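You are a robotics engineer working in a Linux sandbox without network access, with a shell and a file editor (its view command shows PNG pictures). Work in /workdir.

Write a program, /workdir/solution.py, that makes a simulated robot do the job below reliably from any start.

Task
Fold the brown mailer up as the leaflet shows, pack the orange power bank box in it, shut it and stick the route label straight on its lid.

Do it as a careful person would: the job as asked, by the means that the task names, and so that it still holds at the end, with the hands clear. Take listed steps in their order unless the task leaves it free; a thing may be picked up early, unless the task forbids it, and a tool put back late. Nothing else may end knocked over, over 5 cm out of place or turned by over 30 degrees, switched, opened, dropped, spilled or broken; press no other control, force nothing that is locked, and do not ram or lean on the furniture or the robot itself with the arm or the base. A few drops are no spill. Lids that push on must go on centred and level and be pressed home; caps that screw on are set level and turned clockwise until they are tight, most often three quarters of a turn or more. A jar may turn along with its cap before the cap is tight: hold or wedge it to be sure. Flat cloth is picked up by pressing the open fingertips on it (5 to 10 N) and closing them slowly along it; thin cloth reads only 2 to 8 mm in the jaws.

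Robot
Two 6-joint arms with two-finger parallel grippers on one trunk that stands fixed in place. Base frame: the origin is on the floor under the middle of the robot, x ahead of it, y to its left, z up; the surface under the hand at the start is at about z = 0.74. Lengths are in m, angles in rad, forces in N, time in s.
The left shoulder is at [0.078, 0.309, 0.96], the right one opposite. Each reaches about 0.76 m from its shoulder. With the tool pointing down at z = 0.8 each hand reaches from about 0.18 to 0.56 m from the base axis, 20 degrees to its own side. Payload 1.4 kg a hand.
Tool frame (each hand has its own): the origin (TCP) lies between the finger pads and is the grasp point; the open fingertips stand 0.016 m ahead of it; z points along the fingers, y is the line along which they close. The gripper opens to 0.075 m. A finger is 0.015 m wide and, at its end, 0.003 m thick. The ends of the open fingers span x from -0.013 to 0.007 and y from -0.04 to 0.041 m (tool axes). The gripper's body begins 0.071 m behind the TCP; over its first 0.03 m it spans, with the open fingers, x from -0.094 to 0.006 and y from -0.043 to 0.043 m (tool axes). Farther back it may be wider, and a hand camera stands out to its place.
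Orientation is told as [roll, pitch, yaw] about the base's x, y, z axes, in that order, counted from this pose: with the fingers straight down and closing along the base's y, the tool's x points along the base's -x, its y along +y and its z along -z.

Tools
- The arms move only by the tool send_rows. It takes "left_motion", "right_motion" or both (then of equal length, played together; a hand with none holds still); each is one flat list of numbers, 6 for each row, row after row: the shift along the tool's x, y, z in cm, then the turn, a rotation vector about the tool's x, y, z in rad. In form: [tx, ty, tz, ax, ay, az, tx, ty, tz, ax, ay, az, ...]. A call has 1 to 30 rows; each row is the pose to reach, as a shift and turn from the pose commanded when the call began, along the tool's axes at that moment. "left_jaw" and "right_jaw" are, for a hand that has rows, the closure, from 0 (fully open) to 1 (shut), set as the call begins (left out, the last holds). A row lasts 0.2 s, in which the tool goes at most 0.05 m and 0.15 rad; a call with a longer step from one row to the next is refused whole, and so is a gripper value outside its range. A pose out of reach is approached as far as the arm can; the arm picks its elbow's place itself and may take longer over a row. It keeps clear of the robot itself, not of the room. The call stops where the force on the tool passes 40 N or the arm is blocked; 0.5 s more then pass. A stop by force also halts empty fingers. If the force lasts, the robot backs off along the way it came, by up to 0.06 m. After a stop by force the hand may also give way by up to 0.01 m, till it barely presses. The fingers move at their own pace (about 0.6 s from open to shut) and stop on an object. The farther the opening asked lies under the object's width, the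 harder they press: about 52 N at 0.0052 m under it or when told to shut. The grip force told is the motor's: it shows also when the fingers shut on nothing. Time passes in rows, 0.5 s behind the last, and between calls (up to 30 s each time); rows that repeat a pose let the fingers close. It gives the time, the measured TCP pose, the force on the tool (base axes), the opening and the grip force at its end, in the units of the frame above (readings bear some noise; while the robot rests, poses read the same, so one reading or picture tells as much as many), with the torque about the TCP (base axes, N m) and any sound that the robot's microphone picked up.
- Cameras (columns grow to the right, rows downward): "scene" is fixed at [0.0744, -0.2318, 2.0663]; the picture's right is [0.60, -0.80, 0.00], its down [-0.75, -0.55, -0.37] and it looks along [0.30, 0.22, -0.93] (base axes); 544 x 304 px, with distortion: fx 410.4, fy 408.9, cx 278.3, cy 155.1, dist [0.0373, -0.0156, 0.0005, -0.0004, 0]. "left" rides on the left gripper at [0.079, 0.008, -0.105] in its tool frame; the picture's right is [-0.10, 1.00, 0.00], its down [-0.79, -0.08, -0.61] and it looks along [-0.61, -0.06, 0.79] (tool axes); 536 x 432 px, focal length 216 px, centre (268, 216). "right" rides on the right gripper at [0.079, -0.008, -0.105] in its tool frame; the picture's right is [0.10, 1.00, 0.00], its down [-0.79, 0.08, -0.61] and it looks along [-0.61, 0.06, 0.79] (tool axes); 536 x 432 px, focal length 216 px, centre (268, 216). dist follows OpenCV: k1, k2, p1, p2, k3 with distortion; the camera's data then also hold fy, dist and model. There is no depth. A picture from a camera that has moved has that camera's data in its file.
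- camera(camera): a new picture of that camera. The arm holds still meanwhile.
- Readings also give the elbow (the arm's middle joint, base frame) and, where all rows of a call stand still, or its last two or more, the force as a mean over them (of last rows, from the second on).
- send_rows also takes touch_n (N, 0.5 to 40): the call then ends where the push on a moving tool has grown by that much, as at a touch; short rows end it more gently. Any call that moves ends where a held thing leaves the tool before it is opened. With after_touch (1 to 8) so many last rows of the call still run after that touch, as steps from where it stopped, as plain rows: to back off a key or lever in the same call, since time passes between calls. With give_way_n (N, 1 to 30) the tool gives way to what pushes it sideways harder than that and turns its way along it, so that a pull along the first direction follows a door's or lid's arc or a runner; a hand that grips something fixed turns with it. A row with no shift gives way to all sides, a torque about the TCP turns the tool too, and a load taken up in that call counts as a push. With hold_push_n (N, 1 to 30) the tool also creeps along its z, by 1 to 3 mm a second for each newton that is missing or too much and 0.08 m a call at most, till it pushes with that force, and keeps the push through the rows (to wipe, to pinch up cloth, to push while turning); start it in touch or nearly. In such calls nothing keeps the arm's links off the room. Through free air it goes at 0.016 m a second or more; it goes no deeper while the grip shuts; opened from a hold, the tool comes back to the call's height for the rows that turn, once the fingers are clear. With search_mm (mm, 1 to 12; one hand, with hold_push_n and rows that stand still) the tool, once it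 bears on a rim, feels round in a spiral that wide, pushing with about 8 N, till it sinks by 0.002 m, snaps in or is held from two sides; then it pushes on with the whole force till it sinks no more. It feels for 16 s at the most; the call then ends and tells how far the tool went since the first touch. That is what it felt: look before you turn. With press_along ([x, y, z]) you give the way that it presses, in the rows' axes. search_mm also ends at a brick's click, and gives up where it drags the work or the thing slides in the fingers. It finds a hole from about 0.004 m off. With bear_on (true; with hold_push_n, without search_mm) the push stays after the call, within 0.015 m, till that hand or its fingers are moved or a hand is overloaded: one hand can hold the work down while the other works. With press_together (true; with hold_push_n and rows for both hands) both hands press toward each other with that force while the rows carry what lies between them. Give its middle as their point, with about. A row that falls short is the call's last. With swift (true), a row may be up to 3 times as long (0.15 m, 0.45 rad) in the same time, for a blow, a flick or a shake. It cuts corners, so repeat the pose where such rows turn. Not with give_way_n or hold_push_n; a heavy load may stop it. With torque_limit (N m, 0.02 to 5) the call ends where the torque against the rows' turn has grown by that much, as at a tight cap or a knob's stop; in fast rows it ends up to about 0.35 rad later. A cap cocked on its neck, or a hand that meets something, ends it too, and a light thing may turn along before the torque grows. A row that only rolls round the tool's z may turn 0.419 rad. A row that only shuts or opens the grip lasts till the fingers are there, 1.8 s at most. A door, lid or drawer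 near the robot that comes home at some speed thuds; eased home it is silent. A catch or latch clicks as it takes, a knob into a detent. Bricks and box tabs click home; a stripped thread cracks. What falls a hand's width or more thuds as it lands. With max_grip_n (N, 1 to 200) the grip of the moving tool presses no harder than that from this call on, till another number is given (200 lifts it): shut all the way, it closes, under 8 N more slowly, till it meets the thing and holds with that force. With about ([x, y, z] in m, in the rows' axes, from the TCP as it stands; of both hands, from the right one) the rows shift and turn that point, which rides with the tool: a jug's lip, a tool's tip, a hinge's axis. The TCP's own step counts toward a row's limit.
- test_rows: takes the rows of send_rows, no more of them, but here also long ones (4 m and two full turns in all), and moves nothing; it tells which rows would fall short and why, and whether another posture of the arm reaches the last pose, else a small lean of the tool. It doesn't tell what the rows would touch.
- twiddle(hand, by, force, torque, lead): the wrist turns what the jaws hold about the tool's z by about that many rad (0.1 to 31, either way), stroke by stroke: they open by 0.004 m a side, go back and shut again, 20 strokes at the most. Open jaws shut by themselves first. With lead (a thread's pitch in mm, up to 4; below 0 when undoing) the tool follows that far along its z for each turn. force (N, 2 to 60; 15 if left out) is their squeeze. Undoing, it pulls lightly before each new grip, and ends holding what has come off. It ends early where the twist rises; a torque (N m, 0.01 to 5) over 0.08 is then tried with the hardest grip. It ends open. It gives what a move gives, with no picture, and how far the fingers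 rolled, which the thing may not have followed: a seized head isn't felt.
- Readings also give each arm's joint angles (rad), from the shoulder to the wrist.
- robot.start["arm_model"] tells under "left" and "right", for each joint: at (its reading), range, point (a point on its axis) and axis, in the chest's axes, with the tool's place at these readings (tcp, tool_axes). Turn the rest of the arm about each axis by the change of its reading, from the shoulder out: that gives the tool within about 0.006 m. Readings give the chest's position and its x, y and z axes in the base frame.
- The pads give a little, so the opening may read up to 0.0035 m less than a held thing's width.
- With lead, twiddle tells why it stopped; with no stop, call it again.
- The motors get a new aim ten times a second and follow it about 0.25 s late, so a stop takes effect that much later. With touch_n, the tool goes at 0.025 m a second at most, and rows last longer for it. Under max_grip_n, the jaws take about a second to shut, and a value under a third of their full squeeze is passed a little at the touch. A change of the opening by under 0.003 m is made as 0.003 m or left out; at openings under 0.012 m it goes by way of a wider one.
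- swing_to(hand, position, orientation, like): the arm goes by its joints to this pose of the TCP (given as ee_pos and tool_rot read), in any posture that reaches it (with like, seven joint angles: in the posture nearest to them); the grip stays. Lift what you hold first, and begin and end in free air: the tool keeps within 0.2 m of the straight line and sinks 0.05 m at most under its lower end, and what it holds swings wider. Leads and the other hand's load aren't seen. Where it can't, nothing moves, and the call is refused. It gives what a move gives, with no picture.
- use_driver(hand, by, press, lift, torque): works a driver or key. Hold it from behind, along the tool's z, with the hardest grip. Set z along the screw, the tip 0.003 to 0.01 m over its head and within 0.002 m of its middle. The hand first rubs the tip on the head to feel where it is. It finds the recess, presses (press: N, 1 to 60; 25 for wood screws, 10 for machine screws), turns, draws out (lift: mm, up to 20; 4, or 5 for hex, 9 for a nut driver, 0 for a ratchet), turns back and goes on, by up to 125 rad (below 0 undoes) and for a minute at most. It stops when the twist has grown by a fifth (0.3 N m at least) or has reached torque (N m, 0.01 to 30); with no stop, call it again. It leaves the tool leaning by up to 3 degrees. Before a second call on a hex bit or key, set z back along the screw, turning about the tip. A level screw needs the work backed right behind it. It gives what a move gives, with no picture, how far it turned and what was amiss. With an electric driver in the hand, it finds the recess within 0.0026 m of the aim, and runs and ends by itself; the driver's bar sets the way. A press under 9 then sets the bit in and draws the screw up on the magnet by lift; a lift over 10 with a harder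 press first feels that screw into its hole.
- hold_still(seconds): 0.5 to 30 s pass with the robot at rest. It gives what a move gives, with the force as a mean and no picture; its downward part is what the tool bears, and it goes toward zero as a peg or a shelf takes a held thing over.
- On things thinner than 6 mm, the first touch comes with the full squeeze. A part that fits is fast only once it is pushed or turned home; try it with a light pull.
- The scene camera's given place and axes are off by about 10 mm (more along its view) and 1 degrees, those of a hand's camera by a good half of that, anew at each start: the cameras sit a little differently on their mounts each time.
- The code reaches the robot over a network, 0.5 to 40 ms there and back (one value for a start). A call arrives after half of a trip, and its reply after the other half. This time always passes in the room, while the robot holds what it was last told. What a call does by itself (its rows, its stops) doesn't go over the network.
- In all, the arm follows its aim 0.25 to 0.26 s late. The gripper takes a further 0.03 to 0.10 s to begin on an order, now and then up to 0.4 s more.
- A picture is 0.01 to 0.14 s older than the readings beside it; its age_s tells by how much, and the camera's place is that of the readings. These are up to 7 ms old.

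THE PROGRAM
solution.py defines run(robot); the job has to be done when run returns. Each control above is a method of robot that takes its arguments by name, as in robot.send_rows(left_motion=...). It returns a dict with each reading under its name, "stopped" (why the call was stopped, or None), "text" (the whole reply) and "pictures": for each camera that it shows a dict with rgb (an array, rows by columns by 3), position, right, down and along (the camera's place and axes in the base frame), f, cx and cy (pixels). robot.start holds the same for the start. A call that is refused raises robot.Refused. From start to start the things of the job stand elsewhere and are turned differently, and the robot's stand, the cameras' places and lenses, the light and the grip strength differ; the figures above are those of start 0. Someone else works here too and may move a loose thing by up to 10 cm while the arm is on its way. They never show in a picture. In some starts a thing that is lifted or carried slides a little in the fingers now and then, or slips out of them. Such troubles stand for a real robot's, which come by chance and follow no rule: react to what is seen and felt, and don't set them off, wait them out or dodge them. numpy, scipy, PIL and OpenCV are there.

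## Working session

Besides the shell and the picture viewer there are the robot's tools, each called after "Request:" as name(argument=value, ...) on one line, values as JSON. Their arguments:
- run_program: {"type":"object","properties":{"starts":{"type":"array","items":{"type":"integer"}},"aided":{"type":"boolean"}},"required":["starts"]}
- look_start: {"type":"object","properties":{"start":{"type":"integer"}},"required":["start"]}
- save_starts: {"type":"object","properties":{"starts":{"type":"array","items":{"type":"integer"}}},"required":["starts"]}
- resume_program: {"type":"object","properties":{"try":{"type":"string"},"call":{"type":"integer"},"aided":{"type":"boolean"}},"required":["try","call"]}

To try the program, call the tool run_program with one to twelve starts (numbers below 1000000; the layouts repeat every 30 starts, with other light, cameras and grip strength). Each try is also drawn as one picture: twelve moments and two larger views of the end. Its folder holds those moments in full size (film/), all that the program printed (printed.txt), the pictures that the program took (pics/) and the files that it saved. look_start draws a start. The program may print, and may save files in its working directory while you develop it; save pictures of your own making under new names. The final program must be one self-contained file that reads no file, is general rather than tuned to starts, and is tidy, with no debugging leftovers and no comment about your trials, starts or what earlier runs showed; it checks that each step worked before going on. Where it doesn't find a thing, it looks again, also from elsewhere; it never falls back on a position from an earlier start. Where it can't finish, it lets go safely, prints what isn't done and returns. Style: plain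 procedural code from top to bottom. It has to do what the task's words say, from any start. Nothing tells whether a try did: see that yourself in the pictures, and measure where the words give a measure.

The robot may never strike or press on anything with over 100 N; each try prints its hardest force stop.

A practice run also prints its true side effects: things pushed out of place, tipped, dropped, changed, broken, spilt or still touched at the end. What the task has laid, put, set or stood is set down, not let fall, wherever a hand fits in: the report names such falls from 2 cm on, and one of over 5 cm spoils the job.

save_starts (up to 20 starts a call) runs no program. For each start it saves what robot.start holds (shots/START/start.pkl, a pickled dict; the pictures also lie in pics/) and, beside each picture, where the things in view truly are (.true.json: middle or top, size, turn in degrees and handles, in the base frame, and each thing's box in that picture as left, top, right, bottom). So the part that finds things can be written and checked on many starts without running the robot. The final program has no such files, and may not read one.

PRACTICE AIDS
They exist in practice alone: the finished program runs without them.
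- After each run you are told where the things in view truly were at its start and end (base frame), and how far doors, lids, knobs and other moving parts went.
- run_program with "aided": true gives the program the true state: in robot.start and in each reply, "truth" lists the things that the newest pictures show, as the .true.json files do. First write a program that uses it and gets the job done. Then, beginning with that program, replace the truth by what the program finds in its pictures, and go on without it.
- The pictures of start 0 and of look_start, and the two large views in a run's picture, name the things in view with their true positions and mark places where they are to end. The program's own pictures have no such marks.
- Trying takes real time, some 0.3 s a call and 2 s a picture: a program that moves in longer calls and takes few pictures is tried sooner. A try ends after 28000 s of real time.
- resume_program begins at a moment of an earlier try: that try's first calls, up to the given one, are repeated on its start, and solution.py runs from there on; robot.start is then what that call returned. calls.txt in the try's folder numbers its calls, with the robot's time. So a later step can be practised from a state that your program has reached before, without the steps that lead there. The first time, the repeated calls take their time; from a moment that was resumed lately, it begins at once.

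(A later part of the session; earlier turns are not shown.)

```bash
cd /workdir; for n in 045 046 049 051 057 063 066 072; do echo "## $n"; cut -c1-170 runs/${n}_start22/printed.txt | grep -v '^==\|^\[\|^{' | head -28; done
```

```text
## 045
50 start   | box [0 0 0] -0 
fr 0.0 gap 74.9 F 0.2 [ -26.   -38.8    2.7  -25.9 -113.6    0.1]
fr 0.5 gap 63.9 F 10.1 [ -24.2  -45.4    2.9  -24.  -109.3    0.8]
15 fr 15.5 gap 63.4 F 7.7 [ -24.6  -45.3    3.3  -24.2 -107.4   16.2] [  0.8  -0.5 -11.4]
20 fr 21.2 gap 63.0 F 6.4 [ -24.2  -44.8    3.8  -23.9 -105.1   22.2] [  0.5  -0.4 -11.6]
24 fr 25.7 gap 62.8 F 4.8 [ -24.5  -45.2    3.9  -24.1 -103.8   26.4] [  0.7  -0.1 -11.5]
28 fr 29.7 gap 62.5 F 3.6 [ -24.7  -45.     4.1  -24.5 -101.6   30.6] [  0.7  -0.  -12.2]
32 fr 8.1 gap 61.0 F 0.0 [-24.6 -45.3   4.5 -24.7 -98.4  34.6] [  0.5  -0.2 -13.2]
fr 8.1 gap 61.0 F 0.0 [-24.6 -45.5   4.6 -24.9 -98.4  35. ]
66 off  fr=8 | box [0 0 0] -0 
fr 8.1 gap 75.1 F 0.0 [ -28.   -40.4    3.8  -27.6 -115.5    3.5]
fr 9.0 gap 64.3 F 11.8 [ -28.1  -44.6    3.8  -27.6 -108.9    3.5]
15 fr 25.3 gap 63.4 F 6.7 [ -28.1  -44.1    3.8  -27.7 -105.6   19.1] [  1.1  -0.6 -11.3]
20 fr 31.0 gap 62.8 F 4.9 [ -28.1  -45.     4.   -27.8 -104.2   24.9] [  1.3  -0.4 -11.7]
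24 fr 35.3 gap 62.6 F 2.9 [ -28.4  -44.3    4.1  -28.1 -101.9   28.6] [  1.2  -0.  -10.9]
28 fr 39.8 gap 62.3 F 1.1 [-28.6 -44.2   4.4 -28.3 -99.6  32.8] [  1.4   0.1 -11.6]
32 fr 43.1 gap 61.9 F 0.4 [-28.4 -44.    4.7 -28.1 -97.   36.7] [  1.2   0.2 -12.1]
fr 43.1 gap 61.9 F 0.1 [-28.3 -44.1   4.7 -28.1 -96.8  37.1]
82 off  fr=21 | box [-1  1  0] 0 
## 046
   chose {'v': 28, 'side': -1, 'e': 70, 'lean': 30} 4
84 under [ 25 -81  12] fr=21 | box [0 0 0] 0 
86 gap 0.0 [ 22 -65  31] fr=21 | box [ 0 29  0] 1 
88 carried [ 29 -59  45] fr=21 | box [-28  48   0] -55 
90 over [ 15 -13   6] fr=21 | box [-27  48   0] -55 
(array([-10,  33,  13, -39, -22,  19]), '12')
91 w  fr=21 | box [-27  47   0] -55 
92 w  fr=21 | box [-27  47   0] -55 
93 90 [ 24 -51  30] fr=21 | box [-27  47   0] -55 
94 off  fr=21 | box [-27  47   0] -55 
95 off  fr=21 | box [-27  47   0] -55 
## 049
   chose {'side': -1, 'lean': 0, 'flip': 0} 45
bank gap 49.099999999999994 13.3
   chose {'v': -28, 'side': -1, 'lean': 0} 30
101 front 20.7 gap 75.1 F 0.0 [-11.1 -33.6   2.1  64.  -33.4   2.2]
103 front 21.5 gap 62.3 F 9.0 [ -9.1 -34.2   1.8  53.2 -33.9   0.6]
105 front 23.4 gap 57.1 F 9.0 [ -4.2 -34.    1.7  52.9 -33.9   0.8]
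107 front 29.9 gap 49.0 F 4.7 [ -0.2 -34.    2.2  48.8 -34.1   1.3]
109 front 44.9 gap 40.0 F 0.1 [ -1.3 -34.2   1.6  38.7 -33.7   0.1]
111 front 55.8 gap 30.1 F 1.4 [ -1.1 -34.3   1.6  29.  -33.9   0.3]
114 front 69.1 gap 13.0 F 2.7 [ -2.  -34.6  16.2  11.  -34.6  16.1]
117 front 73.7 gap 2.3 F 25.9 [ -3.5 -33.8  36.6  -1.2 -33.8  36.6]
117 gripped [-31 -49  38] fr=74 ba=8 li=6 | box [ 4  0 22] -1 15
118 carried [-30 -48  43] fr=73 ba=8 li=6 | box [ 6  0 28] -1 16
119 over [-28 -23  44] fr=115 ba=22 ou+=2 ou-=2 | box [ 5 25 20] 2 22
120 held  fr=119 ba=20 ou+=2 ou-=2 | box [ 5 24 18] 2 20
121 back [-28 -54  33] fr=78 ba=10 | box [ 8 -3 20] 0 13
123 off  fr=69 ba=7 | box [6 1 6] -1 7
   chose {'side': 1, 'lean': 0} 42
130 tuck 1.2 gap 69.5 F 0.1 [ 59.5   6.9 -19.  -10.    7.3 -17.4]
131 tuck 1.2 gap 56.3 F 0.2 [ 47.    7.7 -19.8  -9.2   8.1 -17.5]
132 tuck 1.2 gap 56.0 F 0.0 [ 39.5   7.6  10.4  -9.7   7.4 -16.3]
133 tuck 1.2 gap 56.0 F 0.1 [ 39.6   8.1  10.8  -9.5   7.6 -16.3]
135 off  fr=69 ba=7 | box [0 1 6] 0 7
141 tuck 1.2 gap 68.9 F 0.4 [ 60.7   7.7 -18.8  -8.2   8.4 -17.3]
142 tuck 1.2 gap 55.8 F 0.1 [ 47.5   8.6 -19.5  -8.2   8.8 -17.3]
143 tuck 1.2 gap 55.4 F 0.1 [ 40.6   8.8  10.1  -8.1   9.1 -16.5]
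144 tuck 1.2 gap 55.4 F 0.0 [ 40.5   9.5  10.6  -7.9   9.1 -16.4]
146 off  fr=69 ba=7 | box [0 0 6] 0 7
## 051
   chose {'side': -1, 'lean': 0, 'flip': 0} 45
bank gap 49.099999999999994 13.3
103 front 21.7 gap 61.6 F 5.6; 105 front 24.2 gap 55.3 F 3.6; 107 front 31.3 gap 48.1 F 4.3; 109 front 48.6 gap 36.7 F 2.6; 111 front 69.6 gap 16.9 F 0.9; 114 front 86.4 
114 gripped [-34 -55   5] fr=86 | box [ 4 -4  2] 0 1
115 carried [-30 -48  11] fr=85 ba=3 | box [10  2  6] -1 4
118 dropped  fr=48 | box [ 5 18  0] 0 
   chose {'v': -28, 'side': -1, 'lean': 30, 'e': 68} 31
125 seized gap 2.9 [-31 -63  29] fr=63 | box [1 3 0] -1 
126 over [-30 -20  23] fr=139 fe+=-4 fe-=-4 | box [2 8 0] 1 
127 held  fr=141 fe+=-8 fe-=-8 | box [2 8 0] 1 
128 back [-30 -55  34] fr=87 | box [ 4 -2  0] 0 
130 off  fr=83 | box [2 3 0] 0 
137 tuck 0.9 gap 59.2 F 13.0 [52.4 -2.7 -2.5 -6.7 -2.1 -0. ]
139 tuck 3.9 gap 56.0 F 0.1 [42.5 -1.5 29.2 -6.1 -1.4  1.5]
141 off  fr=83 tu=4 | box [0 0 0] 0 
148 tuck 4.3 gap 59.0 F 11.2 [52.  -0.4 -1.5 -6.9 -0.2  0.8]
150 tuck 37.6 gap 57.1 F 0.5 [42.4  0.5 30.4 -7.2  1.   2. ]
152 off  fr=83 tu=17 | box [0 1 0] 0 
160 tuck 17.8 gap 56.9 F 7.8; 162 tuck 18.2 gap 50.8 F 9.3; 164 tuck 19.3 gap 44.8 F 15.2; 166 tuck 22.2 gap 37.6 F 29.6; 168 tuck 33.2 gap 25.6 F 36.8; 171 tuck 44.9 gap
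171 gripped [ -5 221  23] fr=82 tu=45 | box [  2 -18   0] 0 
175 dropped  fr=82 tu=24 | box [  2 -23   0] 0 
## 057
127 seized gap 2.5 [-30 -54  33] fr=84 | box [1 1 0] -1 
128 tilted [-30 -85  17] fr=50 | box [-1 -9 20] 0 23
129 under [-28  92  42] fr=50 ou-=2 | box [ -1 -12  20] 0 23
131 released  fr=84 | box [ -3 -23  20] 1 23
132 hold [-25 -53   6] fr=84 ba=36 | box [ -2 -19   0] 1 
133 p6 [-28  68  48] fr=84 ba=54 | box [ -2 -19   0] 1 
134 p8 [-32  46  40] fr=84 ba=73 | box [ -2 -19   0] 1 
135 p9 [-33  39  35] fr=84 ba=82 | box [ -2 -19   0] 1 
136 p10 [-32  35  25] fr=84 ba=88 | box [ -2 -19   0] 1 
137 held  fr=84 ba=88 | box [ -2 -19   0] 1 
139 back [-30  63  42] fr=84 ba=57 | box [ -2 -19   0] 1 
142 off  fr=84 ba=46 | box [ -3 -19   0] 1 
## 063
145 hold [-29 -19   8] fr=58 ba=43 | box [1 1 0] 0 
151 over [-28  22  35] fr=58 ba=134 li=-8 | box [1 0 0] 0 
154 deep [-28  12  26] fr=58 ba=149 li=-32 be+=-34 be-=-34 | box [1 0 0] 0 
155 held  fr=58 ba=160 li=-48 be+=-76 be-=-76 | box [1 0 0] 0 
157 off  fr=57 ba=93 li=-24 be+=-43? be-=-43 | box [1 0 0] 0 
158 out  fr=68 ba=93 li=-24 be+=-43 be-=-43 | box [ 1 -1  0] 0 
   chose {'h': 'left', 'v': -28, 'side': -1, 'lean': 31} 23
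170 seized gap 2.7 [-29 -64  32] fr=67 ba=93 li=-24 be+=-43 be-=-43 | box [1 1 0] -1 
171 carried [-35 -66  33] fr=68 ba=92 li=-24 be+=-43 be-=-43 | box [-7  0  0] 2 
173 off  fr=68 ba=92 li=-24 be+=-43? be-=-43 | box [-7 -1  0] 2 
183 seized gap 2.9 [ 49 -64  33] fr=68 ba=92 li=-24? be+=-43 be-=-43? | box [0 1 0] 0 
192 over [-59 -35  16] fr=89 ba=91 li=-24? be+=-43 fe-=155 be-=-43 | box [1 0 0] 0 
194 off  fr=90 ba=91 li=-24? be+=-43 fe-=92 be-=-43 | box [1 0 0] 0 
201 over [-58  38  20] fr=90 ba=80 li=-24 be+=-43? fe-=92 be-=-43 | box [0 0 0] 0 
203 off  fr=90 ba=81 li=-24? be+=-43 fe-=92 be-=-43 | box [0 0 0] 0 
212 lifted  fr=62 ba=81 li=-24? be+=-43 fe-=92 be-=-42 | box [ 7 -9 16] 0 11
214 down [-192   -5    1] fr=90 ba=81 li=-24? be+=-43 fe-=92 be-=-37 ou-=5 to-=3 in-=2 | box [10 -1  0] 0 
216 up [-123   -6   89] fr=89 ba=81 li=-24? be+=-43 fe-=92 be-=-37 ou-=66 to-=6 in-=5 | box [0 0 0] 0 
217 open [-106   -7   59] fr=90 ba=81 li=-24? be+=-43 fe-=92 be-=-45 ou-=86 to-=6 in-=5 | box [0 0 0] 0 
218 r1 [-72  -1  61] fr=90 ba=78 li=-25 be+=-43? fe-=97 be-=-48 ou-=91 to-=73 in-=11 | box [0 1 0] -1 1
219 r2 [-68   4  45] fr=90 ba=77 li=-25 be+=-43? fe-=97 be-=-47 ou-=91 to-=100 in-=22 | box [1 1 0] -1 1
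222 r3 [-74   0  30] fr=90 ba=78 li=-25? be+=-43 fe-=94 be-=-48 ou-=90 to-=100 in-=52 | box [1 1 0] -1 1
224 r4 20.3 13N [-78   1  30] fr=90 ba=78 li=-25? be+=-43 fe-=92 be-=-47 ou-=90 to-=90 in-=72 | box [2 2 0] -1 1
226 r4b [-78   4  28] fr=90 ba=78 li=-25? be+=-43 fe-=91 be-=-45 ou-=89 to-=94 in-=68 | box [2 2 0] -1 1
228 r5 18.7 26N [-78   4  28] fr=90 ba=78 li=-25? be+=-43 fe-=91 be-=-43 ou-=89 to-=88 in-=77 | box [3 3 0] -2 1
231 off  fr=90 ba=79 li=-25? be+=-41 fe-=89 be-=-43 ou-=78 to-=63 in-=46 | box [-2  0  2] 0 1
## 066
   chose {'e': 73, 'lean': 0, 'side': -1} 25
    252 heard: click
253 top [-85 -13  64] fr=90 ba=89 li=-25? be+=-42 fe-=90 be-=89 ou-=90 to-=80 in-=99 | box [0 0 0] 0 
254 off  fr=90 ba=89 li=-25 be+=-42? fe-=90 be-=89 ou-=90 to-=80 in-=99 | box [0 0 0] 0 
261 wall 8.8 33N [-86  -3  20] fr=90 ba=89 li=-25? be+=-42 fe-=90 be-=90 ou-=90 to-=80 in-=100 | box [-1  0  0] 0 
265 carried [-89 -10  21] fr=90 ba=89 li=-25 be+=-42 fe-=90 be-=90 ou-=90 to-=80 in-=100 | box [-3 -6  2] 1 1
   chose {'e0': 52, 'e1': 55, 'lean': -1, 'roll': -33, 'roll0': -32} 31
274 over [ 58 -34  17] fr=90 ba=89 li=-25? fe+=152 be+=-42 fe-=90 be-=90? ou-=90 to-=80 in-=100 | box [-1 -1  0] -1 
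276 off  fr=90 ba=89 li=-25? fe+=87 be+=-42 fe-=90 be-=90? ou-=90 to-=80 in-=100 | box [-1 -1  0] -1 
   chose {'e0': 52, 'e1': 55, 'lean': 39, 'roll': -104, 'roll0': -19} 21
283 over [58 37 25] fr=90 ba=89 li=-25 fe+=87 be+=163 fe-=90 be-=90? ou-=90 to-=80 in-=100 | box [-1  0  0] 0 
285 off  fr=90 ba=89 li=-25? fe+=82 be+=96 fe-=90 be-=90? ou-=90 to-=80 in-=100 | box [-1  0  0] -1 
293 lifted  fr=90 ba=89 li=-25 fe+=82 be+=96? fe-=90 be-=90? ou-=90 to-=80 in-=100 | box [-3 -1 14] 0 8
295 down [191   3   2] fr=90 ba=89 li=-25? fe+=82 be+=96 ou+=9 to+=5 in+=4 fe-=90 be-=90? ou-=90 to-=80 in-=100 | box [ 1 -4  0] -1 
297 up [125  -6  85] fr=90 ba=89? li=-25? fe+=87 be+=96 ou+=65 to+=6 in+=5 fe-=90 be-=90 ou-=90 to-=80 in-=100 | box [-1  0  0] 0 
298 open [107  -5  58] fr=90 ba=89? li=-25? fe+=89 be+=96 ou+=87 to+=4 in+=3 fe-=90 be-=90 ou-=90 to-=80 in-=100 | box [-1  0  0] 0 
299 r1 [70  4 65] fr=90 ba=89? li=-25? fe+=92 be+=96 ou+=90 to+=68 in+=10 fe-=90 be-=90 ou-=90 to-=80 in-=100 | box [-4  0  0] 0 
300 r2 [66  5 46] fr=90 ba=89 li=-25? fe+=92 be+=95 ou+=90 to+=99 in+=21 fe-=90 be-=90 ou-=90 to-=80 in-=100 | box [-4  0  0] 0 
301 r3 [73 -1 25] fr=90 ba=89 li=-25? fe+=91 be+=93 ou+=90 to+=99 in+=58 fe-=90 be-=90 ou-=90 to-=80 in-=100 | box [-4  0  0] 0 
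303 r4 26.5 1N [73  0 20] fr=90 ba=89 li=-25? fe+=90 be+=92 ou+=90 to+=99 in+=60 fe-=90 be-=90 ou-=90 to-=80 in-=100 | box [-4  0  0] 0 
305 sq 8.8 18N [82  0 18] fr=90 ba=89 li=-25? fe+=90 be+=90 ou+=90 to+=71 in+=109 fe-=90 be-=90 ou-=90 to-=80 in-=100 | box [-4  1  0] 0 
    306 heard: click
306 down 9.2 20N [84  3 21] fr=90 ba=89 li=-25? fe+=90 be+=90 ou+=90 to+=81 in+=100 fe-=90 be-=90 ou-=90 to-=80 in-=100 | box [-4  1  0] 0 
309 off  fr=90 ba=89 li=-25? fe+=89 be+=89 ou+=90 to+=81 in+=98 fe-=90 be-=90 ou-=90 to-=80 in-=100 | box [-4  1  0] 0 
   chose {'e': 75, 'lean': 0, 'side': 1} 26
316 top [86 -9 66] fr=90 ba=89 li=-25? fe+=89 be+=89 ou+=90 to+=81 in+=98 fe-=90 be-=90? ou-=90 to-=80 in-=100 | box [0 0 0] 0 
317 off  fr=90 ba=89 li=-25? fe+=89 be+=90 ou+=90 to+=81 in+=98 fe-=90 be-=90? ou-=90 to-=80 in-=100 | box [0 0 0] 0 
   chose {'roll': 149, 'a': 0, 'b': 0} 26
## 072
   chose {'b0': 182, 'e0': 63, 'r0': -7} 20
   chose {'b': -35, 'e': 47, 'r': -110} 17
409 ready [-16  24 195] fr=90 ba=91 li=3 tu=64 fe+=89? be+=90? ou+=90 to+=81 in+=98 wi+=91 fe-=90? be-=90? ou-=90 to-=80 in-=99 wi-=90 | box [0 0 0] 0 
411 both (25, 77) [ 2. -3. -5.] [-12 -19 145] fr=90 ba=91 li=28 tu=74 fe+=89 be+=90? ou+=90? to+=81 in+=98 wi+=91 fe-=90? be-=90? ou-=90 to-=80 in-=99 wi-=90 | box [0 0 0
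412 both (45, 88) [ 1. -1. -5.] [-11 -39 120] fr=90 ba=91 li=46 tu=85 fe+=89 be+=90? ou+=90? to+=81 in+=98 wi+=91 fe-=90? be-=90? ou-=90 to-=80 in-=99 wi-=90 | box [0 0 0
413 both (52, 64) [-0. -1. -4.] [-17 -59 120] fr=90 ba=91 li=46 tu=70 fe+=89 be+=90? ou+=90? to+=81 in+=98 wi+=91 fe-=90? be-=90? ou-=90 to-=80 in-=99 wi-=90 | box [ -6 -
414 both (52, 64) [-1. -2. -5.] [-17 -65 117] fr=90 ba=91 li=47 tu=70 fe+=89 be+=90? ou+=90? to+=81 in+=98 wi+=91 fe-=90? be-=90? ou-=90 to-=80 in-=99 wi-=90 | box [ -6 -
415 both (52, 82) [-1. -3. -7.] [-18 -63 100] fr=90 ba=91 li=53 tu=90 fe+=89 be+=90? ou+=90? to+=81 in+=98 wi+=91 fe-=90? be-=90? ou-=90 to-=80 in-=99 wi-=90 | box [ -7 -
416 both (52, 100) [-2. -5. -7.] [-13 -56  82] fr=90 ba=91 li=55 tu=111 fe+=89 be+=90? ou+=90? to+=81 in+=98 wi+=91 fe-=90? be-=90? ou-=90 to-=80 in-=99 wi-=90 | box [-7 
417 both (52, 118) [-2. -5. -7.] [ -9 -41  76] fr=90 ba=91 li=55 tu=136 fe+=89 be+=90? ou+=90? to+=81 in+=98 wi+=91 fe-=90? be-=90? ou-=90 to-=80 in-=99 wi-=90 | box [-7 
418 both (59, 118) [-2.  0. -1.] [-11 -41  74] fr=90 ba=91 li=50 tu=133 fe+=89 be+=90? ou+=90? to+=81 in+=98 wi+=91 fe-=90? be-=90? ou-=90 to-=80 in-=99 wi-=90 | box [-7 
419 both (66, 112) [-2.  2.  3.] [-10 -42  66] fr=90 ba=91 li=53 tu=133 fe+=89 be+=90? ou+=90? to+=81 in+=98 wi+=91 fe-=90? be-=90? ou-=90 to-=80 in-=99 wi-=90 | box [-7 
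420 in [-41  14  78] fr=90 ba=91 li=62 tu=106 fe+=90 be+=90? ou+=90? to+=81 in+=98 wi+=91 fe-=90? be-=90? ou-=90 to-=80 in-=99 wi-=90 | box [-7 -9  0] 6 
421 home [-43  -2  61] fr=89 ba=91 li=91 tu=88 fe+=89 be+=90? ou+=90? to+=81 in+=98 wi+=91 fe-=90? be-=90? ou-=90 to-=80 in-=99 wi-=90 | box [ -9 -19   0] 8 
422 held  fr=89 ba=91 li=91 tu=88 fe+=89 be+=90? ou+=90? to+=81 in+=98 wi+=91 fe-=90? be-=90? ou-=90 to-=80 in-=99 wi-=90 | box [ -9 -19   0] 8 
423 off  fr=89 ba=91 li=91 tu=88 fe+=89 be+=90? ou+=90? to+=81 in+=98 wi+=91 fe-=90? be-=90? ou-=90 to-=80 in-=99 wi-=90 | box [ -9 -19   0] 8 
424 later  fr=89 ba=91 li=91 tu=88 fe+=89 be+=90? ou+=90? to+=81 in+=98 wi+=91 fe-=90? be-=90? ou-=90 to-=80 in-=99 wi-=90 | box [ -9 -19   0] 8 
```

```bash
cd /workdir; ls; wc -l src/*.py ops.py harness.py dry.py old/*.py
```

```text
__pycache__
an1.py
an10.py
an11.py
an12.py
an2.py
an3.py
an4.py
an5.py
an6.py
an7.py
an8.py
an9.py
build.py
core.py
dev0.py
dev1.py
dev2.py
dry.py
half.npy
harness.py
kin.py
old
ops.py
pics
runs
sheet.py
shots
solution.py
src
start0
t1.py
t2.py
t3.py
t4.py
t5.py
t6.py
t7.py
tmp
   193 src/a_geometry.py
   146 src/b_arm.py
   230 src/c_motion.py
   306 src/d_vision.py
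    85 src/e_room.py
     0 src/f_calibrate.py
   294 ops.py
    62 harness.py
    47 dry.py
   876 old/core.py
    47 old/dry.py
   134 old/e_calibrate.py
    62 old/harness.py
   294 old/ops.py
  2776 total
```

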